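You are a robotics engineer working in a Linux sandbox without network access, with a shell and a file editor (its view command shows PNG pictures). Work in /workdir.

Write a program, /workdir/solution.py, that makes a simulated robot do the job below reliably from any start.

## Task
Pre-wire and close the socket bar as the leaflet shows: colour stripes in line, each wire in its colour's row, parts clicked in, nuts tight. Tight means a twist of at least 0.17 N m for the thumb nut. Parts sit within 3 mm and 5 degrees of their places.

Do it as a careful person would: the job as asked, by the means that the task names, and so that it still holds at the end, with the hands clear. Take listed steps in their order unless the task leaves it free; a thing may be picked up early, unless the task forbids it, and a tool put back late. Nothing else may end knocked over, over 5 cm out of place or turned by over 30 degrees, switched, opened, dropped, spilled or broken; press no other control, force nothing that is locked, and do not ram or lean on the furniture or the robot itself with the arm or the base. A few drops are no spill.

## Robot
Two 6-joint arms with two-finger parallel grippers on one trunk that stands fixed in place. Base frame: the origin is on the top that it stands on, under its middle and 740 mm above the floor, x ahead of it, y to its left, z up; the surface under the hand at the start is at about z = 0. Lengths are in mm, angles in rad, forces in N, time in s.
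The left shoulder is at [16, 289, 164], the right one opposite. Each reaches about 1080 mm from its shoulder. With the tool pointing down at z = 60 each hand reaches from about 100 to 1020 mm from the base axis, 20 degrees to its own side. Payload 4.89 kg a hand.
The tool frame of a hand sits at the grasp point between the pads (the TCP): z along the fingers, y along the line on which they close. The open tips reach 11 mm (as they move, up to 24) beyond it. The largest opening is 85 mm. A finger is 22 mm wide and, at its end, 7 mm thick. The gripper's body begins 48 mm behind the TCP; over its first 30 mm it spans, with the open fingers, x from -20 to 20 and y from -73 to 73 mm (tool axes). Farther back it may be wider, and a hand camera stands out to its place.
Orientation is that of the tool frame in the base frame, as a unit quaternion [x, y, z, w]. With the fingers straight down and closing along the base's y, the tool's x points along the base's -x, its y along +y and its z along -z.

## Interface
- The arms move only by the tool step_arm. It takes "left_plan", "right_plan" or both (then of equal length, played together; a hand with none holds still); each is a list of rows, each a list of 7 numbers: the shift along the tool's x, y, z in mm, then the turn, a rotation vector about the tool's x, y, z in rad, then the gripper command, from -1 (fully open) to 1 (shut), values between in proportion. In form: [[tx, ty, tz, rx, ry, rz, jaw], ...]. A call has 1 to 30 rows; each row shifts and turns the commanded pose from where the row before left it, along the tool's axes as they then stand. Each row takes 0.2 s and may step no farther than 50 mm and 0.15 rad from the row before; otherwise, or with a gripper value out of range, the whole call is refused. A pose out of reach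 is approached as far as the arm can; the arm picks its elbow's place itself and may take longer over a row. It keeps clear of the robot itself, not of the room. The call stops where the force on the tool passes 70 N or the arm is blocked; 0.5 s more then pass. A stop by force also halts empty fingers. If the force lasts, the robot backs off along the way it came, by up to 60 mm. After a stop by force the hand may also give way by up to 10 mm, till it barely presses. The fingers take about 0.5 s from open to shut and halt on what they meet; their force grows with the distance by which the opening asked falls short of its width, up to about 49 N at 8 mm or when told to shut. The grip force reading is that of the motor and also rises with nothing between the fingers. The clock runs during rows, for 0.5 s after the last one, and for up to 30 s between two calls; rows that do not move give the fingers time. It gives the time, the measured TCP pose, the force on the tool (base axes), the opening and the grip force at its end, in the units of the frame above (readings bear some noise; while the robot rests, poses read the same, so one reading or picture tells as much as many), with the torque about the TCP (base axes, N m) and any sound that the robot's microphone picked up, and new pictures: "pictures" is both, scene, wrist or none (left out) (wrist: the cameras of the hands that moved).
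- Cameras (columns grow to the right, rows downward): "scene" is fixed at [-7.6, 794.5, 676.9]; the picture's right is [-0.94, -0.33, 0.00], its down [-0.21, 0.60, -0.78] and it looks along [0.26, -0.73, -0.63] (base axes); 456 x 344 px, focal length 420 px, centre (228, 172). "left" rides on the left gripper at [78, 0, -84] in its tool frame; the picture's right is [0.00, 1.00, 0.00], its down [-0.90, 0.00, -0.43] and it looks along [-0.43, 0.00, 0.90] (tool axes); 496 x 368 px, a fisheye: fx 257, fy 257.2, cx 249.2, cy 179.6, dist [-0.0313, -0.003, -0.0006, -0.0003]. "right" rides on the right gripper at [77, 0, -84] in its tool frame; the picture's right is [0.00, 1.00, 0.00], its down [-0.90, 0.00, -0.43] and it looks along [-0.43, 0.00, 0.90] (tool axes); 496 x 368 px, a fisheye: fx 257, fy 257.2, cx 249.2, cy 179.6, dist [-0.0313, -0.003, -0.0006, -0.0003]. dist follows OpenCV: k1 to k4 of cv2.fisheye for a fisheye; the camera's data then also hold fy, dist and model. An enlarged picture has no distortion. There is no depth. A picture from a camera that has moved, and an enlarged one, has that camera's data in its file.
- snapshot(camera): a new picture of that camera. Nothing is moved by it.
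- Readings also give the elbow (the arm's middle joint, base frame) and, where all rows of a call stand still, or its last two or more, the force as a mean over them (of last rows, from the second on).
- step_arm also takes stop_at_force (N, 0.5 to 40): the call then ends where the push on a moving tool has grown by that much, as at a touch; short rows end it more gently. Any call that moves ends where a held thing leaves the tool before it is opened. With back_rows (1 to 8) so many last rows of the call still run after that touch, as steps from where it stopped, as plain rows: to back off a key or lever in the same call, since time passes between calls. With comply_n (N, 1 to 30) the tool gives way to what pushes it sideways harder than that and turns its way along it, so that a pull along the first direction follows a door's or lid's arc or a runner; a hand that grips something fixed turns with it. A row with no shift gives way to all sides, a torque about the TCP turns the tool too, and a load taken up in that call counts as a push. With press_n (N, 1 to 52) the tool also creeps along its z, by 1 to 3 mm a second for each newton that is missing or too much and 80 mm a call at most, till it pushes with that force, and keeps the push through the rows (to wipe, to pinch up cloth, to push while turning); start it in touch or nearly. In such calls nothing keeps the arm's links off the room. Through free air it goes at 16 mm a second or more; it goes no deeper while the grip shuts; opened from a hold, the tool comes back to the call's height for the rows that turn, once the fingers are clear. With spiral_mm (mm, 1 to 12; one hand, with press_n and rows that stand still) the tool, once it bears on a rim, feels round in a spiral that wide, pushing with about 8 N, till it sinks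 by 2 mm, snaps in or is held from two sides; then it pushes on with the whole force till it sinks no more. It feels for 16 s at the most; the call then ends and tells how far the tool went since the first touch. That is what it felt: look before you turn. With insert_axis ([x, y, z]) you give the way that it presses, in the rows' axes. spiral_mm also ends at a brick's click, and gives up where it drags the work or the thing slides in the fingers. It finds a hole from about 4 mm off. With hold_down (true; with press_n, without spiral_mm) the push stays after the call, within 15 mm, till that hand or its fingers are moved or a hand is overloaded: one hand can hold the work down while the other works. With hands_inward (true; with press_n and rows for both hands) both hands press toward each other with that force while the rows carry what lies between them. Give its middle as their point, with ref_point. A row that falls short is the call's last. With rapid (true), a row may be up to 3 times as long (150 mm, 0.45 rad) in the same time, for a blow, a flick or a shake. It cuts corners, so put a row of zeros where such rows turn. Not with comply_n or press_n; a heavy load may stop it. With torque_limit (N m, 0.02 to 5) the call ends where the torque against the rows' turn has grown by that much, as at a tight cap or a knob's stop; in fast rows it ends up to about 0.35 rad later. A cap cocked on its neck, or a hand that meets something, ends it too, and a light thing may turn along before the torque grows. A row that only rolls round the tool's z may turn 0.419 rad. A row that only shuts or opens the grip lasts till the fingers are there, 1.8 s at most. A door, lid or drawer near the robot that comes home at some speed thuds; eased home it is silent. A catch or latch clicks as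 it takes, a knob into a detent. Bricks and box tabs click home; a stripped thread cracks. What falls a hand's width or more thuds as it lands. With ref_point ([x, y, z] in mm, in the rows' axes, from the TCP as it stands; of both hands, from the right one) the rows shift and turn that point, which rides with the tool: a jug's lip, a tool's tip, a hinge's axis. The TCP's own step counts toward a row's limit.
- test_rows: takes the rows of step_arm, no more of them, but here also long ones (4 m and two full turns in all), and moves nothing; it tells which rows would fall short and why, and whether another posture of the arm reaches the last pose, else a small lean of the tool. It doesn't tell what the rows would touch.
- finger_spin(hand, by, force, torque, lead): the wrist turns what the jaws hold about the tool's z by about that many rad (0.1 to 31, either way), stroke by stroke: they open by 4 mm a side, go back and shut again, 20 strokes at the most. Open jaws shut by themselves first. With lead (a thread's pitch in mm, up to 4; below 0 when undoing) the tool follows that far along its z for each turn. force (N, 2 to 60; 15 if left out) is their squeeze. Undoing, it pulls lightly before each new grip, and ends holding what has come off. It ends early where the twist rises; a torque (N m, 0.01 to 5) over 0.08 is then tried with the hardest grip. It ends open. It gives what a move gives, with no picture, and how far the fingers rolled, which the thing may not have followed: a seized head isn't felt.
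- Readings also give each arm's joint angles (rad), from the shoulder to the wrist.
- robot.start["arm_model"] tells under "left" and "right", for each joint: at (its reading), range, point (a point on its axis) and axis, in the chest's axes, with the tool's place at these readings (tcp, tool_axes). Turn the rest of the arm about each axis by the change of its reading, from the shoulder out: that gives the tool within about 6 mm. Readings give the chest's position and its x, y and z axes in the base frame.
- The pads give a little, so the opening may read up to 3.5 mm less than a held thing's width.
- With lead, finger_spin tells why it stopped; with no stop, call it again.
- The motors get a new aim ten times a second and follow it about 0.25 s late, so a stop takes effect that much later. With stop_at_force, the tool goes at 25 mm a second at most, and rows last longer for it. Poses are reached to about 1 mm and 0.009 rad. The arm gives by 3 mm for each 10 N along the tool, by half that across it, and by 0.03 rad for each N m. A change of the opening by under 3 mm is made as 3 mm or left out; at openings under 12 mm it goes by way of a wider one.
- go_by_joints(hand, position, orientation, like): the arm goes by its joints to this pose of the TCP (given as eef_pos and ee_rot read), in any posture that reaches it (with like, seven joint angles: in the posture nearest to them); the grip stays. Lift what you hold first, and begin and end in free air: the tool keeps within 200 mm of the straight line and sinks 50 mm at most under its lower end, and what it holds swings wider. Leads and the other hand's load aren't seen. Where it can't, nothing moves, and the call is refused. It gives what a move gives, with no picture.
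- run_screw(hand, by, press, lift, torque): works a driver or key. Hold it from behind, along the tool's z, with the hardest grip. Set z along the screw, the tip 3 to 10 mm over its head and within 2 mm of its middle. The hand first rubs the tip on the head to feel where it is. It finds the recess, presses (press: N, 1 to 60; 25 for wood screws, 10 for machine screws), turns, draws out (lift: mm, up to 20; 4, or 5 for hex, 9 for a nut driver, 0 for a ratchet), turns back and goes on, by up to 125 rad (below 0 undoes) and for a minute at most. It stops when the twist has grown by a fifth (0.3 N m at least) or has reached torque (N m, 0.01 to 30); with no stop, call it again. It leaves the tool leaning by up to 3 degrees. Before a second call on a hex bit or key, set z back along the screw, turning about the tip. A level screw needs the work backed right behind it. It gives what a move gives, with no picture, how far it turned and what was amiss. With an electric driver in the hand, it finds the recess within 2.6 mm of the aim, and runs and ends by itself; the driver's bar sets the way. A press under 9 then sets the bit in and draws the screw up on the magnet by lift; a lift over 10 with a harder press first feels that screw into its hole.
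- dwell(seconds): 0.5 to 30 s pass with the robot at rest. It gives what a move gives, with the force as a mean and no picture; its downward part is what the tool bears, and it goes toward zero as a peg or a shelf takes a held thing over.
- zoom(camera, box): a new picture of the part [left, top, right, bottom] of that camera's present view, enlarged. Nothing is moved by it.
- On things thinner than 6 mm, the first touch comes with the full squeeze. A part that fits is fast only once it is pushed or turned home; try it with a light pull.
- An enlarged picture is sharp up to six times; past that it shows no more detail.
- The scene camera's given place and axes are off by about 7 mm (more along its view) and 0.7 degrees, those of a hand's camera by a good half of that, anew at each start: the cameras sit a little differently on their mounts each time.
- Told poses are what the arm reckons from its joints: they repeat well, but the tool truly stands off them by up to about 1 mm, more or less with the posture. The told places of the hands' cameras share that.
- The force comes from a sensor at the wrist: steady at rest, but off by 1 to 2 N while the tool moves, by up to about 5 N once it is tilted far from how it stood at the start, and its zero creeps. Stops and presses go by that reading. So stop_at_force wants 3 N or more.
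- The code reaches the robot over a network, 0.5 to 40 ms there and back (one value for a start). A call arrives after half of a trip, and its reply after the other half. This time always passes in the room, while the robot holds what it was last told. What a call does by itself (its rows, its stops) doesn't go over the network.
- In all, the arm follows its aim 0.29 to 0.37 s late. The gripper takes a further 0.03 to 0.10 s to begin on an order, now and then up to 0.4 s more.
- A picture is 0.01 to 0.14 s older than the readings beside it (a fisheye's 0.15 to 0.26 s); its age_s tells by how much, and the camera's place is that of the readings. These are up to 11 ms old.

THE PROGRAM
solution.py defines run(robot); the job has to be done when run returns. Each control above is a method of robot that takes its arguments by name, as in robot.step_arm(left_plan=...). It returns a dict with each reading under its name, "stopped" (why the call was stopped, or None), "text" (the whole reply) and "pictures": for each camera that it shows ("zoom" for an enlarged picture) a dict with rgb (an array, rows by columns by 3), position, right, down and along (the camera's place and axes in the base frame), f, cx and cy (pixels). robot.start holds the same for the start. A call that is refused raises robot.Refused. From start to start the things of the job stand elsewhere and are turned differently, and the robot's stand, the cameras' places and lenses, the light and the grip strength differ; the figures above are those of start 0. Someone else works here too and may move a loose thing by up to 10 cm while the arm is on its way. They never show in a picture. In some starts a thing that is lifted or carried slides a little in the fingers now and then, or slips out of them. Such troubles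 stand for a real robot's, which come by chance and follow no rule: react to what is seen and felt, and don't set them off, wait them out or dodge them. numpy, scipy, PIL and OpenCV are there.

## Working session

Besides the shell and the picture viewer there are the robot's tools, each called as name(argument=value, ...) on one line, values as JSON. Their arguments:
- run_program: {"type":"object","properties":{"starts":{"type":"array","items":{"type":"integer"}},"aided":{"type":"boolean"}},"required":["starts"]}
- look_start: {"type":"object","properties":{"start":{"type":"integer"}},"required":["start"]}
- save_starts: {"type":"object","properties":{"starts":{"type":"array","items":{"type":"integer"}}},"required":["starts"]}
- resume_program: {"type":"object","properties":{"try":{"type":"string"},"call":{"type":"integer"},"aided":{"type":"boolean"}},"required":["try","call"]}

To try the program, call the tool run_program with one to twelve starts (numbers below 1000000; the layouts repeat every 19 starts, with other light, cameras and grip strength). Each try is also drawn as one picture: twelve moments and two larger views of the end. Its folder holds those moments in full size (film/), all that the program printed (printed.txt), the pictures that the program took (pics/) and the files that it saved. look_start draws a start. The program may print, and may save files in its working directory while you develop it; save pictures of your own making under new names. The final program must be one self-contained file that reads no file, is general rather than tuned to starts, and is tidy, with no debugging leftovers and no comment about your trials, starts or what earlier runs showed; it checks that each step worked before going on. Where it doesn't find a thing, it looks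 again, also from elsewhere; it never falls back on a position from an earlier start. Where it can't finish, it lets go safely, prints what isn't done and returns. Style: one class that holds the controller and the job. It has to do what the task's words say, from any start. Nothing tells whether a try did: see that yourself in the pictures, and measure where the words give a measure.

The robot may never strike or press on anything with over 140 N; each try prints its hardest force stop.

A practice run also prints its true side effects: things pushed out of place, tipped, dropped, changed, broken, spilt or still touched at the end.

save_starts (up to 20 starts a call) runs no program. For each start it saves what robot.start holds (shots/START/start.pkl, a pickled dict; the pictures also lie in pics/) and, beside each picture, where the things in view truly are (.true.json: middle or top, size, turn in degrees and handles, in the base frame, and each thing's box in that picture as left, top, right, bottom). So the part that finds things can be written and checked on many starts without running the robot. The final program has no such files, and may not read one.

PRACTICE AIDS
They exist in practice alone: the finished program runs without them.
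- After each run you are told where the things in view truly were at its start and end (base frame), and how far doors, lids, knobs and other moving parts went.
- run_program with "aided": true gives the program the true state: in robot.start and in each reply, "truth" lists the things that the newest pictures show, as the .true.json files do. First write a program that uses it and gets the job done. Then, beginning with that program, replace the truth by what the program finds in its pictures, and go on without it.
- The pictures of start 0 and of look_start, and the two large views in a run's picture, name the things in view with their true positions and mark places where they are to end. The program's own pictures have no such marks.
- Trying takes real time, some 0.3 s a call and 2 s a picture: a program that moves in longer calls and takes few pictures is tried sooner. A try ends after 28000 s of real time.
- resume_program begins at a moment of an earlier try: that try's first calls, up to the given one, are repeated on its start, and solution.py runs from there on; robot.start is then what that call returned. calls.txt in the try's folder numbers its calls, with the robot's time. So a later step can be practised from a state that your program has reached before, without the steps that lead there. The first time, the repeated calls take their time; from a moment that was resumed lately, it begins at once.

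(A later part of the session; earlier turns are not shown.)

run_program(starts=[1,2,4,6,7,9,10,12,14,16,17,18])

```text
start 1: the program ran to its end; ended at 1035 s after 602 calls; force stops 0; side effects: none; picture: runs/044_start1/film.png
truly, at the start (base frame, mm): back cover middle [440.0, -110.0, 28.0], turned -89.0 degrees; switch module middle [230.0, 13.0, 21.0], turned -180.0 degrees; socket module middle [248.0, 172.0, 21.0], turned -72.0 degrees; socket module middle [141.0, 270.0, 13.0], turned -42.0 degrees; socket module middle [346.0, 49.0, 21.0], turned -171.0 degrees; green link wire middle [280.0, -332.0, 24.0], turned -90.0 degrees; green link wire middle [280.0, -386.0, 24.0], turned -90.0 degrees; green link wire middle [280.0, -440.0, 24.0], turned -90.0 degrees; blue link wire middle [325.0, -332.0, 24.0], turned -90.0 degrees; blue link wire middle [325.0, -386.0, 24.0], turned -90.0 degrees; blue link wire middle [325.0, -440.0, 24.0], turned -90.0 degrees; red link wire middle [235.0, -332.0, 24.0], turned -90.0 degrees; red link wire middle [235.0, -386.0, 24.0], turned -90.0 degrees; red link wire middle [235.0, -440.0, 24.0], turned -90.0 degrees; red tail wire middle [233.0, -480.0, 45.0], turned -90.0 degrees; green tail wire middle [278.0, -480.0, 45.0], turned -90.0 degrees
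truly, at the end (base frame, mm): back cover middle [440.0, -110.0, 28.0], turned -89.0 degrees; switch module middle [301.0, -58.0, 22.0], turned -90.0 degrees; socket module middle [301.0, -154.0, 22.0], turned -90.0 degrees; socket module middle [301.0, -106.0, 22.0], turned -90.0 degrees; socket module middle [301.0, -202.0, 22.0], turned -90.0 degrees; green link wire middle [301.0, -178.0, 41.0], turned -90.0 degrees; green link wire middle [301.0, -130.0, 41.0], turned -91.0 degrees; green link wire middle [301.0, -82.0, 41.0], turned -90.0 degrees; blue link wire middle [324.0, -332.0, 24.0], turned -90.0 degrees; blue link wire middle [324.0, -386.0, 24.0], turned -90.0 degrees; blue link wire middle [316.0, -178.0, 41.0], turned -90.0 degrees; red link wire middle [283.0, -22.0, 23.0], turned 90.0 degrees; red link wire middle [286.0, -82.0, 41.0], turned 90.0 degrees; red link wire middle [286.0, -130.0, 41.0], turned -90.0 degrees; red tail wire middle [232.0, -480.0, 45.0], turned -90.0 degrees; green tail wire middle [277.0, -480.0, 45.0], turned -90.0 degrees
Stopped: the red link could not be fitted. Not fitted: red link, blue link, blue link, green tail, red tail, blue tail, back cover, cable bush, thumb nut, thumb nut

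start 2: the program ran to its end; ended at 1278 s after 611 calls; force stops 0; side effects: none; picture: runs/044_start2/film.png
truly, at the start (base frame, mm): back cover middle [390.0, 40.0, 28.0], turned -89.0 degrees; switch module middle [257.0, 221.0, 21.0], turned 0.0 degrees; socket module middle [179.0, 34.0, 21.0], turned -161.0 degrees; socket module middle [184.0, 409.0, 19.0], turned 13.0 degrees; socket module middle [270.0, 342.0, 21.0], turned 55.0 degrees; green link wire middle [231.0, -182.0, 24.0], turned -90.0 degrees; green link wire middle [231.0, -236.0, 24.0], turned -90.0 degrees; green link wire middle [231.0, -290.0, 24.0], turned -90.0 degrees; blue link wire middle [276.0, -182.0, 24.0], turned -90.0 degrees; blue link wire middle [276.0, -236.0, 24.0], turned -90.0 degrees; blue link wire middle [276.0, -290.0, 24.0], turned -90.0 degrees; red link wire middle [186.0, -182.0, 24.0], turned -90.0 degrees; red link wire middle [186.0, -236.0, 24.0], turned -90.0 degrees; red link wire middle [186.0, -290.0, 24.0], turned -90.0 degrees; red tail wire middle [183.0, -330.0, 45.0], turned -90.0 degrees; green tail wire middle [228.0, -331.0, 45.0], turned -90.0 degrees
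truly, at the end (base frame, mm): back cover middle [250.0, 21.0, 41.0], turned -90.0 degrees; switch module middle [249.0, 93.0, 22.0], turned -90.0 degrees; socket module middle [250.0, -51.0, 22.0], turned -90.0 degrees; socket module middle [249.0, 45.0, 22.0], turned -90.0 degrees; socket module middle [250.0, -3.0, 22.0], turned -90.0 degrees; green link wire middle [250.0, -27.0, 41.0], turned -90.0 degrees; green link wire middle [249.0, 21.0, 41.0], turned -90.0 degrees; green link wire middle [249.0, 69.0, 41.0], turned -89.0 degrees; blue link wire middle [264.0, 21.0, 41.0], turned -90.0 degrees; blue link wire middle [264.0, 69.0, 41.0], turned -89.0 degrees; blue link wire middle [265.0, -27.0, 41.0], turned -90.0 degrees; red link wire middle [235.0, -27.0, 41.0], turned -89.0 degrees; red link wire middle [234.0, 69.0, 41.0], turned -90.0 degrees; red link wire middle [234.0, 21.0, 41.0], turned -90.0 degrees; red tail wire middle [234.0, 105.0, 63.0], turned 45.0 degrees; green tail wire middle [249.0, 105.0, 63.0], turned -45.0 degrees
The socket bar is assembled.

start 4: the program ran to its end; ended at 1204 s after 576 calls; force stops 0; side effects: none; picture: runs/044_start4/film.png
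truly, at the start (base frame, mm): back cover middle [440.0, 90.0, 28.0], turned -89.0 degrees; switch module middle [201.0, 374.0, 21.0], turned -86.0 degrees; socket module middle [261.0, 284.0, 21.0], turned -143.0 degrees; socket module middle [308.0, 434.0, 21.0], turned -45.0 degrees; socket module middle [336.0, 261.0, 21.0], turned 167.0 degrees; green link wire middle [280.0, -132.0, 24.0], turned -90.0 degrees; green link wire middle [280.0, -186.0, 24.0], turned -90.0 degrees; green link wire middle [280.0, -240.0, 24.0], turned -90.0 degrees; blue link wire middle [325.0, -132.0, 24.0], turned -90.0 degrees; blue link wire middle [325.0, -186.0, 24.0], turned -90.0 degrees; blue link wire middle [325.0, -240.0, 24.0], turned -90.0 degrees; red link wire middle [235.0, -132.0, 24.0], turned -90.0 degrees; red link wire middle [235.0, -186.0, 24.0], turned -90.0 degrees; red link wire middle [235.0, -240.0, 24.0], turned -90.0 degrees; red tail wire middle [233.0, -280.0, 45.0], turned -90.0 degrees; green tail wire middle [278.0, -280.0, 45.0], turned -90.0 degrees
truly, at the end (base frame, mm): back cover middle [300.0, 70.0, 41.0], turned -90.0 degrees; switch module middle [300.0, 142.0, 22.0], turned -90.0 degrees; socket module middle [300.0, 46.0, 22.0], turned -90.0 degrees; socket module middle [300.0, 94.0, 22.0], turned -89.0 degrees; socket module middle [301.0, -2.0, 22.0], turned -90.0 degrees; green link wire middle [301.0, 22.0, 41.0], turned -89.0 degrees; green link wire middle [300.0, 70.0, 41.0], turned -89.0 degrees; green link wire middle [300.0, 118.0, 41.0], turned -89.0 degrees; blue link wire middle [315.0, 70.0, 41.0], turned -90.0 degrees; blue link wire middle [315.0, 118.0, 41.0], turned -90.0 degrees; blue link wire middle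 [316.0, 22.0, 41.0], turned -89.0 degrees; red link wire middle [286.0, 22.0, 41.0], turned -90.0 degrees; red link wire middle [285.0, 118.0, 41.0], turned -90.0 degrees; red link wire middle [285.0, 70.0, 41.0], turned -89.0 degrees; red tail wire middle [285.0, 154.0, 63.0], turned -44.0 degrees; green tail wire middle [300.0, 154.0, 63.0], turned -44.0 degrees
The socket bar is assembled.

start 6: the program ran to its end; ended at 1760 s after 870 calls; force stops 0; side effects: none; picture: runs/044_start6/film.png
truly, at the start (base frame, mm): back cover middle [409.0, -50.0, 28.0], turned -89.0 degrees; switch module middle [241.0, 464.0, 21.0], turned 105.0 degrees; socket module middle [273.0, 542.0, 13.0], turned -48.0 degrees; socket module middle [335.0, 355.0, 21.0], turned -86.0 degrees; green link wire middle [280.0, -82.0, 24.0], turned -90.0 degrees; green link wire middle [280.0, -136.0, 24.0], turned -90.0 degrees; green link wire middle [280.0, -190.0, 24.0], turned -90.0 degrees; blue link wire middle [325.0, -82.0, 24.0], turned -90.0 degrees; blue link wire middle [325.0, -136.0, 24.0], turned -90.0 degrees; blue link wire middle [325.0, -190.0, 24.0], turned -90.0 degrees; red link wire middle [235.0, -82.0, 24.0], turned -90.0 degrees; red link wire middle [235.0, -136.0, 24.0], turned -90.0 degrees; red link wire middle [235.0, -190.0, 24.0], turned -90.0 degrees; red tail wire middle [233.0, -230.0, 45.0], turned -90.0 degrees; green tail wire middle [278.0, -230.0, 45.0], turned -90.0 degrees; blue tail wire middle [323.0, -230.0, 45.0], turned -90.0 degrees
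truly, at the end (base frame, mm): back cover middle [409.0, -50.0, 28.0], turned -89.0 degrees; switch module middle [299.0, 193.0, 22.0], turned -90.0 degrees; socket module middle [299.0, 49.0, 22.0], turned -91.0 degrees; socket module middle [299.0, 145.0, 22.0], turned -91.0 degrees; socket module middle [299.0, 97.0, 22.0], turned -91.0 degrees; green link wire middle [299.0, 73.0, 41.0], turned -90.0 degrees; green link wire middle [299.0, 121.0, 41.0], turned -90.0 degrees; green link wire middle [299.0, 169.0, 41.0], turned -90.0 degrees; blue link wire middle [314.0, 121.0, 41.0], turned -90.0 degrees; blue link wire middle [314.0, 169.0, 41.0], turned -90.0 degrees; blue link wire middle [314.0, 73.0, 41.0], turned -90.0 degrees; red link wire middle [284.0, 73.0, 41.0], turned -90.0 degrees; red link wire middle [284.0, 169.0, 41.0], turned -90.0 degrees; red link wire middle [284.0, 121.0, 41.0], turned -90.0 degrees; red tail wire middle [399.0, 360.0, 10.0], turned 91.0 degrees; green tail wire middle [303.0, 209.0, 62.0], turned 14.0 degrees
Stopped: the red tail could not be fitted. Not fitted: red tail, blue tail, back cover, cable bush, thumb nut, thumb nut

start 7: the program ran to its end; ended at 476 s after 3508 calls; force stops 0; side effects: none; picture: runs/044_start7/film.png
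truly, at the start (base frame, mm): back cover middle [440.0, -10.0, 28.0], turned -89.0 degrees; switch module middle [231.0, 238.0, 21.0], turned -121.0 degrees; socket module middle [234.0, 163.0, 21.0], turned 39.0 degrees; socket module middle [167.0, 372.0, 13.0], turned -167.0 degrees; socket module middle [334.0, 303.0, 21.0], turned 141.0 degrees; green link wire middle [280.0, -232.0, 24.0], turned -90.0 degrees; green link wire middle [280.0, -286.0, 24.0], turned -90.0 degrees; green link wire middle [280.0, -340.0, 24.0], turned -90.0 degrees; blue link wire middle [325.0, -232.0, 24.0], turned -90.0 degrees; blue link wire middle [325.0, -286.0, 24.0], turned -90.0 degrees; blue link wire middle [325.0, -340.0, 24.0], turned -90.0 degrees; red link wire middle [235.0, -232.0, 24.0], turned -90.0 degrees; red link wire middle [235.0, -286.0, 24.0], turned -90.0 degrees; red link wire middle [235.0, -340.0, 24.0], turned -90.0 degrees; red tail wire middle [233.0, -380.0, 45.0], turned -90.0 degrees; green tail wire middle [278.0, -380.0, 45.0], turned -90.0 degrees
truly, at the end (base frame, mm): back cover middle [440.0, -10.0, 28.0], turned -89.0 degrees; switch module middle [300.0, 42.0, 22.0], turned -90.0 degrees; socket module middle [300.0, -54.0, 22.0], turned -90.0 degrees; socket module middle [167.0, 372.0, 13.0], turned -167.0 degrees; socket module middle [300.0, -6.0, 22.0], turned -90.0 degrees; green link wire middle [279.0, -232.0, 24.0], turned -90.0 degrees; green link wire middle [279.0, -286.0, 24.0], turned -90.0 degrees; green link wire middle [279.0, -340.0, 24.0], turned -90.0 degrees; blue link wire middle [324.0, -232.0, 24.0], turned -90.0 degrees; blue link wire middle [324.0, -286.0, 24.0], turned -90.0 degrees; blue link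 wire middle [324.0, -340.0, 24.0], turned -90.0 degrees; red link wire middle [234.0, -232.0, 24.0], turned -90.0 degrees; red link wire middle [234.0, -286.0, 24.0], turned -90.0 degrees; red link wire middle [234.0, -340.0, 24.0], turned -90.0 degrees; blue tail wire middle [323.0, -380.0, 45.0], turned -90.0 degrees; cable bush middle [373.0, 119.0, 15.0], turned -147.0 degrees
Stopped: the socket module could not be fitted. Not fitted: socket module, green link, red link, blue link, green link, green link, red link, red link, blue link, blue link, green tail, red tail, blue tail, back cover, c

start 9: the program ran to its end; ended at 1310 s after 613 calls; force stops 0; side effects: none; picture: runs/044_start9/film.png
truly, at the start (base frame, mm): back cover middle [425.0, 113.0, 28.0], turned 86.0 degrees; switch module middle [309.0, 372.0, 21.0], turned 124.0 degrees; socket module middle [217.0, 262.0, 21.0], turned 48.0 degrees; socket module middle [343.0, 461.0, 19.0], turned -99.0 degrees; socket module middle [217.0, 434.0, 21.0], turned 98.0 degrees; green link wire middle [280.0, -132.0, 24.0], turned -90.0 degrees; green link wire middle [280.0, -186.0, 24.0], turned -90.0 degrees; green link wire middle [280.0, -240.0, 24.0], turned -90.0 degrees; blue link wire middle [325.0, -132.0, 24.0], turned -90.0 degrees; blue link wire middle [325.0, -186.0, 24.0], turned -90.0 degrees; blue link wire middle [325.0, -240.0, 24.0], turned -90.0 degrees; red link wire middle [235.0, -132.0, 24.0], turned -90.0 degrees; red link wire middle [235.0, -186.0, 24.0], turned -90.0 degrees; red link wire middle [235.0, -240.0, 24.0], turned -90.0 degrees; red tail wire middle [233.0, -280.0, 45.0], turned -90.0 degrees; green tail wire middle [278.0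, -280.0, 45.0], turned -90.0 degrees
truly, at the end (base frame, mm): back cover middle [300.0, 71.0, 41.0], turned -90.0 degrees; switch module middle [299.0, 143.0, 22.0], turned -90.0 degrees; socket module middle [300.0, -1.0, 22.0], turned -90.0 degrees; socket module middle [300.0, 95.0, 22.0], turned -90.0 degrees; socket module middle [300.0, 47.0, 22.0], turned -90.0 degrees; green link wire middle [300.0, 23.0, 41.0], turned -89.0 degrees; green link wire middle [300.0, 71.0, 41.0], turned -89.0 degrees; green link wire middle [299.0, 119.0, 41.0], turned -90.0 degrees; blue link wire middle [315.0, 71.0, 41.0], turned -90.0 degrees; blue link wire middle [314.0, 119.0, 41.0], turned -90.0 degrees; blue link wire middle [315.0, 23.0, 41.0], turned -89.0 degrees; red link wire middle [285.0, 23.0, 41.0], turned -90.0 degrees; red link wire middle [284.0, 119.0, 41.0], turned -90.0 degrees; red link wire middle [285.0, 71.0, 41.0], turned -89.0 degrees; red tail wire middle [288.0, 154.0, 62.0], turned -40.0 degrees; green tail wire middle [299.0, 155.0, 63.0], turned -45.0 degrees
The socket bar is assembled.

start 10: the program ran to its end; ended at 1485 s after 734 calls; force stops 0; side effects: none; picture: runs/044_start10/film.png
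truly, at the start (base frame, mm): back cover middle [425.0, 206.0, 28.0], turned -91.0 degrees; switch module middle [207.0, 235.0, 21.0], turned -13.0 degrees; socket module middle [210.0, 34.0, 21.0], turned 128.0 degrees; socket module middle [289.0, 459.0, 19.0], turned 88.0 degrees; socket module middle [327.0, 298.0, 21.0], turned -162.0 degrees; green link wire middle [280.0, -132.0, 24.0], turned -90.0 degrees; green link wire middle [280.0, -186.0, 24.0], turned -90.0 degrees; green link wire middle [280.0, -240.0, 24.0], turned -90.0 degrees; blue link wire middle [325.0, -132.0, 24.0], turned -90.0 degrees; blue link wire middle [325.0, -186.0, 24.0], turned -90.0 degrees; blue link wire middle [325.0, -240.0, 24.0], turned -90.0 degrees; red link wire middle [235.0, -132.0, 24.0], turned -90.0 degrees; red link wire middle [235.0, -186.0, 24.0], turned -90.0 degrees; red link wire middle [235.0, -240.0, 24.0], turned -90.0 degrees; red tail wire middle [233.0, -280.0, 45.0], turned -90.0 degrees; green tail wire middle [278.0, -280.0, 45.0], turned -90.0 degrees
truly, at the end (base frame, mm): back cover middle [300.0, 67.0, 41.0], turned -90.0 degrees; switch module middle [300.0, 139.0, 22.0], turned -90.0 degrees; socket module middle [301.0, -5.0, 22.0], turned -90.0 degrees; socket module middle [301.0, 91.0, 22.0], turned -89.0 degrees; socket module middle [301.0, 43.0, 22.0], turned -90.0 degrees; green link wire middle [301.0, 19.0, 41.0], turned -90.0 degrees; green link wire middle [301.0, 67.0, 41.0], turned -90.0 degrees; green link wire middle [301.0, 115.0, 41.0], turned -90.0 degrees; blue link wire middle [316.0, 67.0, 41.0], turned -90.0 degrees; blue link wire middle [316.0, 115.0, 41.0], turned -90.0 degrees; blue link wire middle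 [316.0, 19.0, 41.0], turned -90.0 degrees; red link wire middle [286.0, 19.0, 41.0], turned -90.0 degrees; red link wire middle [286.0, 115.0, 41.0], turned 91.0 degrees; red link wire middle [286.0, 67.0, 41.0], turned -90.0 degrees; red tail wire middle [285.0, 151.0, 63.0], turned -44.0 degrees; green tail wire middle [300.0, 151.0, 63.0], turned -89.0 degrees
The socket bar is assembled.

start 12: the program ran to its end; ended at 1289 s after 619 calls; force stops 0; side effects: none; picture: runs/044_start12/film.png
truly, at the start (base frame, mm): back cover middle [440.0, 40.0, 28.0], turned -89.0 degrees; switch module middle [233.0, 371.0, 21.0], turned -2.0 degrees; socket module middle [224.0, 215.0, 21.0], turned -35.0 degrees; socket module middle [298.0, 453.0, 13.0], turned 121.0 degrees; socket module middle [325.0, 303.0, 21.0], turned -37.0 degrees; green link wire middle [280.0, -182.0, 24.0], turned -90.0 degrees; green link wire middle [280.0, -236.0, 24.0], turned -90.0 degrees; green link wire middle [280.0, -290.0, 24.0], turned -90.0 degrees; blue link wire middle [325.0, -182.0, 24.0], turned -90.0 degrees; blue link wire middle [325.0, -236.0, 24.0], turned -90.0 degrees; blue link wire middle [325.0, -290.0, 24.0], turned -90.0 degrees; red link wire middle [235.0, -182.0, 24.0], turned -90.0 degrees; red link wire middle [235.0, -236.0, 24.0], turned -90.0 degrees; red link wire middle [235.0, -290.0, 24.0], turned -90.0 degrees; red tail wire middle [233.0, -330.0, 45.0], turned -90.0 degrees; green tail wire middle [278.0, -330.0, 45.0], turned -90.0 degrees
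truly, at the end (base frame, mm): back cover middle [301.0, 19.0, 41.0], turned -90.0 degrees; switch module middle [300.0, 91.0, 22.0], turned -90.0 degrees; socket module middle [301.0, -53.0, 22.0], turned -90.0 degrees; socket module middle [301.0, 43.0, 22.0], turned -90.0 degrees; socket module middle [301.0, -5.0, 22.0], turned -90.0 degrees; green link wire middle [301.0, -29.0, 41.0], turned -90.0 degrees; green link wire middle [301.0, 19.0, 41.0], turned -90.0 degrees; green link wire middle [301.0, 67.0, 41.0], turned -90.0 degrees; blue link wire middle [316.0, 19.0, 41.0], turned -90.0 degrees; blue link wire middle [316.0, 67.0, 41.0], turned -90.0 degrees; blue link wire middle [316.0, -29.0, 41.0], turned -90.0 degrees; red link wire middle [286.0, -29.0, 41.0], turned -90.0 degrees; red link wire middle [286.0, 67.0, 41.0], turned -90.0 degrees; red link wire middle [286.0, 19.0, 41.0], turned -90.0 degrees; green tail wire middle [300.0, 103.0, 63.0], turned -90.0 degrees; blue tail wire middle [315.0, 103.0, 63.0], turned -45.0 degrees
The socket bar is assembled.

start 14: the program ran to its end; ended at 1272 s after 625 calls; force stops 0; side effects: none; picture: runs/044_start14/film.png
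truly, at the start (base frame, mm): back cover middle [440.0, 90.0, 28.0], turned -89.0 degrees; switch module middle [284.0, 378.0, 21.0], turned 23.0 degrees; socket module middle [211.0, 395.0, 21.0], turned 16.0 degrees; socket module middle [357.0, 409.0, 21.0], turned -13.0 degrees; socket module middle [330.0, 265.0, 21.0], turned -111.0 degrees; green link wire middle [280.0, -132.0, 24.0], turned -90.0 degrees; green link wire middle [280.0, -186.0, 24.0], turned -90.0 degrees; green link wire middle [280.0, -240.0, 24.0], turned -90.0 degrees; blue link wire middle [325.0, -132.0, 24.0], turned -90.0 degrees; blue link wire middle [325.0, -186.0, 24.0], turned -90.0 degrees; blue link wire middle [325.0, -240.0, 24.0], turned -90.0 degrees; red link wire middle [235.0, -132.0, 24.0], turned -90.0 degrees; red link wire middle [235.0, -186.0, 24.0], turned -90.0 degrees; red link wire middle [235.0, -240.0, 24.0], turned -90.0 degrees; red tail wire middle [233.0, -280.0, 45.0], turned -90.0 degrees; green tail wire middle [278.0, -280.0, 45.0], turned -90.0 degrees
truly, at the end (base frame, mm): back cover middle [299.0, 70.0, 41.0], turned -90.0 degrees; switch module middle [299.0, 141.0, 22.0], turned -90.0 degrees; socket module middle [299.0, 93.0, 22.0], turned -90.0 degrees; socket module middle [300.0, -3.0, 22.0], turned -90.0 degrees; green link wire middle [300.0, 21.0, 41.0], turned -89.0 degrees; green link wire middle [299.0, 69.0, 41.0], turned -89.0 degrees; green link wire middle [299.0, 117.0, 41.0], turned -90.0 degrees; blue link wire middle [314.0, 69.0, 41.0], turned -90.0 degrees; blue link wire middle [314.0, 117.0, 41.0], turned -89.0 degrees; blue link wire middle [315.0, 21.0, 41.0], turned -90.0 degrees; red tail wire middle [284.0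, 153.0, 63.0], turned -46.0 degrees; green tail wire middle [299.0, 153.0, 63.0], turned -45.0 degrees; blue tail wire middle [314.0, 153.0, 63.0], turned -45.0 degrees; cable bush middle [299.0, 154.0, 65.0], turned -90.0 degrees; thumb nut middle [299.0, 191.0, 69.0], turned 58.0 degrees; thumb nut middle [300.0, -53.0, 69.0], turned -84.0 degrees
The socket bar is assembled.

start 16: the program ran to its end; ended at 1308 s after 610 calls; force stops 0; side effects: none; picture: runs/044_start16/film.png
truly, at the start (base frame, mm): back cover middle [440.0, -10.0, 28.0], turned -89.0 degrees; switch module middle [216.0, 267.0, 21.0], turned -24.0 degrees; socket module middle [202.0, 133.0, 21.0], turned -83.0 degrees; socket module middle [343.0, 203.0, 21.0], turned -34.0 degrees; socket module middle [276.0, 378.0, 16.0], turned 22.0 degrees; green link wire middle [280.0, -232.0, 24.0], turned -90.0 degrees; green link wire middle [280.0, -286.0, 24.0], turned -90.0 degrees; green link wire middle [280.0, -340.0, 24.0], turned -90.0 degrees; blue link wire middle [325.0, -232.0, 24.0], turned -90.0 degrees; blue link wire middle [325.0, -286.0, 24.0], turned -90.0 degrees; blue link wire middle [325.0, -340.0, 24.0], turned -90.0 degrees; red link wire middle [235.0, -232.0, 24.0], turned -90.0 degrees; red link wire middle [235.0, -286.0, 24.0], turned -90.0 degrees; red link wire middle [235.0, -340.0, 24.0], turned -90.0 degrees; red tail wire middle [233.0, -380.0, 45.0], turned -90.0 degrees; green tail wire middle [278.0, -380.0, 45.0], turned -90.0 degrees
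truly, at the end (base frame, mm): back cover middle [298.0, -30.0, 41.0], turned -90.0 degrees; switch module middle [299.0, 43.0, 22.0], turned -90.0 degrees; socket module middle [299.0, -101.0, 22.0], turned -90.0 degrees; socket module middle [299.0, -53.0, 22.0], turned -90.0 degrees; socket module middle [299.0, -5.0, 22.0], turned -90.0 degrees; green link wire middle [299.0, -77.0, 41.0], turned -90.0 degrees; green link wire middle [299.0, -29.0, 41.0], turned -90.0 degrees; green link wire middle [299.0, 19.0, 41.0], turned -90.0 degrees; blue link wire middle [314.0, -29.0, 41.0], turned -90.0 degrees; blue link wire middle [314.0, 19.0, 41.0], turned -90.0 degrees; blue link wire middle [314.0, -77.0, 41.0], turned -90.0 degrees; red link wire middle [284.0, -77.0, 41.0], turned -90.0 degrees; red link wire middle [284.0, 19.0, 41.0], turned -90.0 degrees; red link wire middle [284.0, -29.0, 41.0], turned -90.0 degrees; red tail wire middle [287.0, 53.0, 62.0], turned 68.0 degrees; green tail wire middle [302.0, 55.0, 62.0], turned -63.0 degrees
The socket bar is assembled.

start 17: the program ran to its end; ended at 1231 s after 643 calls; force stops 0; side effects: none; picture: runs/044_start17/film.png
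truly, at the start (base frame, mm): back cover middle [440.0, 90.0, 28.0], turned -89.0 degrees; switch module middle [208.0, 401.0, 21.0], turned -127.0 degrees; socket module middle [251.0, 325.0, 21.0], turned 19.0 degrees; socket module middle [321.0, 402.0, 21.0], turned 78.0 degrees; socket module middle [340.0, 319.0, 21.0], turned -113.0 degrees; green link wire middle [280.0, -132.0, 24.0], turned -90.0 degrees; green link wire middle [280.0, -186.0, 24.0], turned -90.0 degrees; green link wire middle [280.0, -240.0, 24.0], turned -90.0 degrees; blue link wire middle [325.0, -132.0, 24.0], turned -90.0 degrees; blue link wire middle [325.0, -186.0, 24.0], turned -90.0 degrees; blue link wire middle [325.0, -240.0, 24.0], turned -90.0 degrees; red link wire middle [235.0, -132.0, 24.0], turned -90.0 degrees; red link wire middle [235.0, -186.0, 24.0], turned -90.0 degrees; red link wire middle [235.0, -240.0, 24.0], turned -90.0 degrees; red tail wire middle [233.0, -280.0, 45.0], turned -90.0 degrees; green tail wire middle [278.0, -280.0, 45.0], turned -90.0 degrees
truly, at the end (base frame, mm): back cover middle [301.0, 71.0, 41.0], turned -90.0 degrees; switch module middle [300.0, 143.0, 22.0], turned -90.0 degrees; socket module middle [300.0, 47.0, 22.0], turned -90.0 degrees; socket module middle [300.0, 95.0, 22.0], turned -90.0 degrees; socket module middle [300.0, -1.0, 22.0], turned -89.0 degrees; green link wire middle [300.0, 23.0, 41.0], turned -90.0 degrees; green link wire middle [300.0, 71.0, 41.0], turned -89.0 degrees; green link wire middle [300.0, 119.0, 41.0], turned -90.0 degrees; blue link wire middle [315.0, 71.0, 41.0], turned -90.0 degrees; blue link wire middle [315.0, 119.0, 41.0], turned -90.0 degrees; blue link wire middle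 [315.0, 23.0, 41.0], turned -89.0 degrees; red link wire middle [285.0, 23.0, 41.0], turned -90.0 degrees; red link wire middle [285.0, 119.0, 41.0], turned -90.0 degrees; red link wire middle [285.0, 71.0, 41.0], turned -90.0 degrees; red tail wire middle [285.0, 155.0, 63.0], turned -44.0 degrees; green tail wire middle [300.0, 155.0, 63.0], turned -45.0 degrees
The socket bar is assembled.

start 18: the program ran to its end; ended at 1249 s after 608 calls; force stops 0; side effects: none; picture: runs/044_start18/film.png
truly, at the start (base frame, mm): back cover middle [376.0, -19.0, 28.0], turned -90.0 degrees; switch module middle [205.0, 284.0, 21.0], turned -60.0 degrees; socket module middle [218.0, 139.0, 21.0], turned 177.0 degrees; socket module middle [335.0, 290.0, 21.0], turned -89.0 degrees; socket module middle [252.0, 394.0, 13.0], turned -85.0 degrees; green link wire middle [280.0, -232.0, 24.0], turned -90.0 degrees; green link wire middle [280.0, -286.0, 24.0], turned -90.0 degrees; green link wire middle [280.0, -340.0, 24.0], turned -90.0 degrees; blue link wire middle [325.0, -232.0, 24.0], turned -90.0 degrees; blue link wire middle [325.0, -286.0, 24.0], turned -90.0 degrees; blue link wire middle [325.0, -340.0, 24.0], turned -90.0 degrees; red link wire middle [235.0, -232.0, 24.0], turned -90.0 degrees; red link wire middle [235.0, -286.0, 24.0], turned -90.0 degrees; red link wire middle [235.0, -340.0, 24.0], turned -90.0 degrees; red tail wire middle [233.0, -380.0, 45.0], turned -90.0 degrees; green tail wire middle [278.0, -380.0, 45.0], turned -90.0 degrees
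truly, at the end (base frame, mm): back cover middle [300.0, -30.0, 41.0], turned -90.0 degrees; switch module middle [300.0, 41.0, 22.0], turned -90.0 degrees; socket module middle [300.0, -103.0, 22.0], turned -90.0 degrees; socket module middle [300.0, -55.0, 22.0], turned -89.0 degrees; socket module middle [300.0, -7.0, 22.0], turned -90.0 degrees; green link wire middle [300.0, -79.0, 41.0], turned -90.0 degrees; green link wire middle [300.0, -31.0, 41.0], turned -89.0 degrees; green link wire middle [300.0, 17.0, 41.0], turned -90.0 degrees; blue link wire middle [315.0, -31.0, 41.0], turned -90.0 degrees; blue link wire middle [315.0, 17.0, 41.0], turned -89.0 degrees; blue link wire middle [315.0, -79.0, 41.0], turned -90.0 degrees; red link wire middle [285.0, -79.0, 41.0], turned -89.0 degrees; red link wire middle [285.0, 17.0, 41.0], turned -90.0 degrees; red link wire middle [285.0, -31.0, 41.0], turned -90.0 degrees; red tail wire middle [284.0, 53.0, 63.0], turned 45.0 degrees; green tail wire middle [299.0, 53.0, 63.0], turned -90.0 degrees
The socket bar is assembled.
```

```bash
cd /workdir && python3 dev/an.py 44 135 13; grep -c "pop" runs/044_*/log.txt | grep -v ":0"
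```

```text
## 1 layout 1
  spirals 1
  3/170 held [ 0.5 -0.09 5.17] r[-0.01 -0.02] yaw -0.02 0.99
  10/333 RETRY the red link has turned in the fingers
  10/342 strays [266.9 106.59 9.9 ]
  10/351 examine red link [267.86 128.52 10.43] r[90.56 -0.02] yaw -0.81 misfit 0.07 share 0.93 from [266.9 106.59 9.9 ]
  10/351 plan red link left last False cost 27.5 w 27.3 lean 0.01 0.0 roll 0 
  10/358 floor [ 0.46 -0.16 -2.59]
  10/363 held [-0.01 -0.09 -0.08] r[-0.02 -2.52] yaw 0.08 0.75
  10/368 plan red link left last True cost 17.61 w 27.3 lean 1.05 0.52 roll 0 
  10/379 examine red link [265.58 129.88 10.12] r[-89.61 -0.01] yaw -90.37 misfit 0.06 share 0.98 from [281.18 129.52 11.24]
  10/379 plan red link left last True cost 17.91 w 27.3 lean 1.04 0.52 roll 0 
  ... 47
  10/598 examine red link [268.07 -21.91 24.34] r[-93.05 -1.06] yaw -88.98 misfit 0.29 share 0.82 from [283.14 -21.9 23.55]
  10/598 RETRY the red link can't be gripped where it lies
  10/598 STOPPED the red link could not be fitted
## 2 layout 2
  spirals 3
  0/92 held [0.85 0.25 5.08] r[ 0.01 -0.21] yaw -0.06 1.0
  1/105 inspect socket module [176.08 429.55 11.3 ] r[0. 0.] yaw -168.46 0.5 d 19.89
  1/114 examine socket module [183.82 413.12 32.28] r[14.98 -3.63] yaw -166.60 misfit -1 share 1.0 from [182.38 416.62 12.04]
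  1/130 held [-0.33 -0.26 -0.98] r[0. 0.02] yaw 0.02 0.42
  1/133 held [ 0.14 -0.38 -7.76] r[ 0. -0.03] yaw -0.03 0.62
  1/134 spiral [ 0.97 -2.88 19.01] False
  1/138 #138 235s step r [299.2, 1.7, 85.2] y91.1 t7.3 F[0.2, 0.0, 0.3] o0.0 g35.9 stopped in row 10 (right hand): the held thing left the tool
  1/138 RETRY the socket module slipped out of the fingers
  1/143 strays [299.17 -14.63 20.04]
  1/152 examine socket module [299.37 -14.21 40.45] r[25.37 -0.13] yaw 90.33 misfit 0.09 share 0.92 from [299.17 -14.63 20.04]
  ... 18
  17/545 pressed 0.4 True
  17/546 #546 854s step l [249.8, 104.2, 122.1] y-89.8 t0.3 F[0.5, 0.7, -0.5] o38.8 g0.0 stopped in row 3 (left hand): the held thing left the t
  19/600 spiral [-2.6 1.8 7.88] False
## 4 layout 4
  17/487 examine cable bush [363.93 191.51 21.29] r[0. 0.] yaw -176.67 misfit 0.05 share 0.91 from [364.75 191.3 15.23]
  17/509 released -2.22 clicked False
  17/512 pressed -0.33 True
  17/513 #513 784s step l [299.5, 152.8, 125.4] y-90.2 t0.4 F[0.2, -0.1, 0.0] o38.9 g0.1 stopped in row 4 (left hand): the held thing left the t
## 6 layout 6
  spirals 10
  4/202 entry [1.21 0.52]
  13/392 locate green tail [ 280.14 -232.06 8.76] r[-1.23 5.93] yaw 89.57 0.32 d 0.69 misfit 0.5
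  13/398 RETRY the green tail is not where it was
  13/409 locate green tail [ 280.04 -232.47 8.33] r[-1.06 6.18] yaw 89.85 0.36 d 0.81 misfit 0.43
  13/419 spiral [2.09 0.68 1.38] False
  13/426 held [0.15 0.09 2.51] r[0.03 0.21] yaw 0.00 0.83
  13/429 spiral [ 0.73 -2.16 -2.31] False
  14/443 locate red tail [ 235.39 -232.24 8.27] r[-1.3 6.37] yaw 89.83 0.32 d 0.32 misfit 0.41
  14/451 held [-0.09 -0.18 -2.69] r[ 0.06 -0.14] yaw 0.02 1.0
  14/454 spiral [ 2.32 -0.51 2.52] False
  ... 60
  14/860 examine red tail [437.46 360.61 10.07] r[127.62 -0.04] yaw -179.45 misfit 0.01 share 0.91 from [400.24 360.21 9.8 ]
  14/865 plan red tail right last True cost 21.42 w 3.3 lean 0.79 0.79 roll 0 
  14/865 STOPPED the red tail could not be fitted
## 7 layout 7
  1/303 plan socket module right last False cost 13.37 w 45 lean 0.79 0.79 roll 0.12 
  1/308 #308 178s step r [182.2, 373.0, 75.6] y-172.2 t45.6 F[0.3, 1.7, 0.8] o56.8 g0.1 right hand out of reach, approached as far as the arm c
  1/309 #309 179s step r [182.3, 372.9, 75.8] y-172.2 t45.6 F[0.2, 1.5, 0.8] o56.8 g0.0 {'stop_at_force': 10} right hand out of reach, approach
  1/309 RETRY a finger met something beside the socket module
  1/520 RETRY the socket module can't be gripped where it lies
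  3/3504 STOPPED the socket module could not be fitted
## 9 layout 9
  spirals 5
  1/104 inspect socket module [342.34 464.53 32.86] r[0. 0.] yaw 85.97 0.77 d 9.87
  1/113 examine socket module [343.01 464.18 31.55] r[-2.31 15.4 ] yaw 81.07 misfit -1 share 0.98 from [344.68 468.47 11.12]
  14/428 locate red tail [ 234.04 -282.32 7.85] r[-1.76 6.3 ] yaw 89.70 0.34 d 0.54 misfit 0.48
  17/512 #512 813s step l [301.9, 154.6, 89.4] y-0.1 t0.3 F[-7.2, 4.2, 40.5] o18.9 g41.1 heard: pop
  17/515 released -0.06 clicked False
  17/518 pressed 0.4 True
  17/519 #519 827s step l [300.2, 154.8, 125.2] y-90.3 t0.4 F[-0.4, -0.1, -0.1] o38.9 g0.0 stopped in row 4 (left hand): the held thing left the
  18/542 spiral [-0.39 0.04 7.58] False
  19/564 examine thumb nut [507.59 176.25 16.65] r[ 0.9 -45.78] yaw 178.69 misfit 0.16 share 0.91 from [504.05 175.16 7.62]
  19/564 plan thumb nut left last False cost 12.65 w 24.8 lean 0.02 0.79 roll 0 
  19/602 spiral [0.16 1.8 7.93] False
## 10 layout 10
  spirals 1
  1/118 examine socket module [289.21 463.85 32. ] r[ 0.75 -17.94] yaw -92.30 misfit -1 share 0.99 from [290.09 467.95 11.7 ]
  1/120 plan socket module left last True cost 4.27 w 45 lean 0.31 0.0 roll 0 
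  1/120 plan socket module left last True cost 2.87 w 45 lean 0.31 0.0 roll 0 
  1/133 examine socket module [289.48 464.08 31.37] r[ 0.84 -17.98] yaw -92.22 misfit -1 share 0.94 from [289.22 459.84 19.64]
  1/133 plan socket module left last True cost 2.86 w 45 lean 0.31 0.0 roll 0 
  9/329 held [-0.15 -0.12 10.09] r[0.01 0. ] yaw 0.07 0.83
  9/335 RETRY the red link has turned in the fingers
  9/344 strays [269.92 311.98 10.08]
  9/353 examine red link [269.43 334.27 9.84] r[90.19 -0.28] yaw 2.84 misfit 0.06 share 0.98 from [269.92 311.98 10.08]
  9/353 plan red link left last True cost 20.57 w 27.3 lean 0.79 0.79 roll 0 
  ... 38
  18/662 RETRY the thumb nut slipped out of the fingers
  18/667 strays [ 392.85 -148.37 16.27] [328.26 -7.18 16.27]
  18/676 examine thumb nut [ 392.4 -148.04 23.34] r[0. 0.] yaw -36.39 misfit 0.0 share 0.9 from [ 392.85 -148.37 16.27]
## 12 layout 12
  spirals 2
  2/140 #140 226s step r [335.1, 166.9, 125.8] y122.7 t0.1 F[0.2, 0.7, 0.7] o0.0 g29.6 stopped in row 6 (right hand): the held thing left the t
  2/140 RETRY the socket module slipped out of the fingers
  2/145 strays [333.33 226.91 29.29]
  2/154 examine socket module [333.39 228.42 34.33] r[0. 0.] yaw 132.95 misfit -1 share 0.91 from [333.33 226.91 29.29]
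  5/241 held [-0.05 0.33 -2.01] r[-0.01 -0.06] yaw 0.09 0.97
  13/410 locate green tail [ 279.23 -332.7 8.57] r[-0.97 6.63] yaw 89.86 0.38 d 1.07 misfit 0.37
  16/492 check [-0.53 1.71 2.52] r[0. 0.] yaw 0.07 0.81
  19/562 RETRY the thumb nut is not between the fingers
  19/569 inspect thumb nut [ 362.5 -197.15 23.49] r[0. 0.] yaw -89.10 0.15 d 1.5
  19/578 examine thumb nut [ 343.81 -221.75 11.84] r[ -0.14 -82.7 ] yaw 179.93 misfit 1.22 share 0.37 from [ 363.99 -196.97 15.99]
  19/578 RETRY the thumb nut is not where it was
  19/583 strays [ 376.7 -268.51 15.65] [ 325.45 -107.54 15.65]
  19/592 examine thumb nut [ 377.2 -267.5 23.08] r[0. 0.] yaw 55.31 misfit -0.0 share 0.96 from [ 376.7 -268.51 15.65]
## 14 layout 14
  spirals 2
  0/87 #87 147s step r [250.4, 100.9, 112.6] y90.2 t0.1 F[-0.8, 0.6, 0.7] o0.0 g33.8 stopped in row 20 (right hand): the held thing left the t
  0/87 RETRY the switch module slipped out of the fingers
  0/92 strays [225.66 113.91 19.63]
  0/101 examine switch module [225.8 113.66 34.7 ] r[0. 0.] yaw 97.53 misfit -1 share 0.97 from [225.66 113.91 19.63]
  1/141 held [-0.4 -0.1 4.38] r[-0.01 0.25] yaw 0.04 0.97
  14/435 held [-0.01 -1.35 0.08] r[-0.22 -0.07] yaw 0.15 0.69
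  15/457 held [-0.01 -0.94 -5.71] r[-0.13 -0.02] yaw -0.11 0.84
  16/471 locate back cover [439.83 89.79 49.87] r[0. 0.] yaw 90.91 0.06 d 0.01 misfit 3.26
  16/471 RETRY the back cover is not where it was
  16/476 strays
  16/479 strays [459.66 9.48 28.77]
  16/489 examine back cover [438.16 38.8 6.22] r[-113.61 4.63] yaw 91.86 misfit 0.08 share 0.27 from [459.66 9.48 28.77]
  16/493 strays
## 16 layout 16
  spirals 5
  1/104 inspect socket module [274.48 384.42 17.18] r[0. 0.] yaw -157.94 0.81 d 7.92
  1/108 locate socket module [274.52 384.14 18.01] r[0. 0.] yaw -158.01 0.18 d 0.88 misfit 1.06
  1/108 RETRY the socket module is not where it was
  1/113 strays [276.22 381.64 11.63]
  1/122 examine socket module [275.54 380.52 29.03] r[7.9 0.03] yaw -158.13 misfit -1 share 0.98 from [276.22 381.64 11.63]
  1/136 held [0.17 0.11 4.52] r[0.02 0.32] yaw -0.03 1.0
  13/401 locate green tail [ 279.28 -382.03 8.48] r[-1.49 6.09] yaw 89.79 0.3 d 0.47 misfit 0.59
  13/407 RETRY the green tail is not where it was
  13/418 locate green tail [ 279.01 -382.18 8.06] r[-1.4 6.22] yaw 89.68 0.41 d 0.25 misfit 0.5
  13/428 spiral [1.13 1.75 0.31] False
  ... 18
  17/542 released 0.23 clicked False
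  17/546 pressed 0.25 True
  17/547 #547 895s step l [300.3, 54.7, 126.0] y-94.5 t0.7 F[0.3, -0.5, -0.1] o38.4 g0.1 stopped in row 4 (left hand): the held thing left the t
## 17 layout 17
  spirals 5
  0/84 plan switch module right last False cost 5.17 w 45 lean 0.0 0.0 roll 0 
  0/102 plan switch module right last False cost 5.08 w 45 lean 0.0 0.0 roll 0 
  3/208 RETRY the socket module is not between the fingers
  3/215 inspect socket module [339.13 319.17 35.87] r[0. 0.] yaw 66.37 0.29 d 2.92
  3/224 examine socket module [292.36 274.3 33.78] r[-77.5 4.21] yaw 111.18 misfit 1.34 share 0.0 from [340.14 318.6 20.2 ]
  3/224 RETRY the socket module is not where it was
  3/229 strays [290.01 268.72 19.09]
  3/238 examine socket module [289.77 268.3 34.31] r[0. 0.] yaw 66.39 misfit -1 share 0.9 from [290.01 268.72 19.09]
  14/490 locate red tail [ 234.38 -282. 8.53] r[-0.95 6.15] yaw 89.84 0.34 d 0.57 misfit 0.34
  18/599 spiral [-0.68 -0.26 6.82] False
  19/632 spiral [-0.09 0.32 6.62] False
## 18 layout 18
  spirals 3
  3/159 RETRY the socket module is not between the fingers
  3/166 inspect socket module [218.08 138.8 34.6 ] r[0. 0.] yaw -3.12 0.0 d 0.0
  3/175 examine socket module [283.28 139.08 34.26] r[-60.02 63.09] yaw -82.81 misfit 1.09 share 0.0 from [218.08 138.8 21.6 ]
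  3/175 RETRY the socket module is not where it was
  3/180 strays [284.91 171.17 19.76]
  3/189 examine socket module [284.55 171.4 34.57] r[0. 0.] yaw -5.59 misfit -1 share 0.85 from [284.91 171.17 19.76]
  4/227 held [0.16 0.11 2.2 ] r[-0.01 0.02] yaw 0.02 0.97
  14/449 held [ 0.12 -0.05 2.12] r[0.05 0.16] yaw 0.01 0.98
  16/500 spiral [-0.94 4.3 -0.82] False
  16/504 check [0.52 0.75 3.02] r[0. 0.] yaw -0.16 0.57
  17/521 bar [ 3.5 1.53 -0.45] r[0. 0.] yaw 0.00 0.94
  18/547 examine thumb nut [ 509.45 -278.06 16.4 ] r[ -0.73 -37.69] yaw -179.85 misfit 0.03 share 0.91 from [ 504.54 -278.97 8.26]
  18/566 spiral [ 0.62 -2.14 5.5 ] False
runs/044_start16/log.txt:1
runs/044_start6/log.txt:1
runs/044_start9/log.txt:1
```

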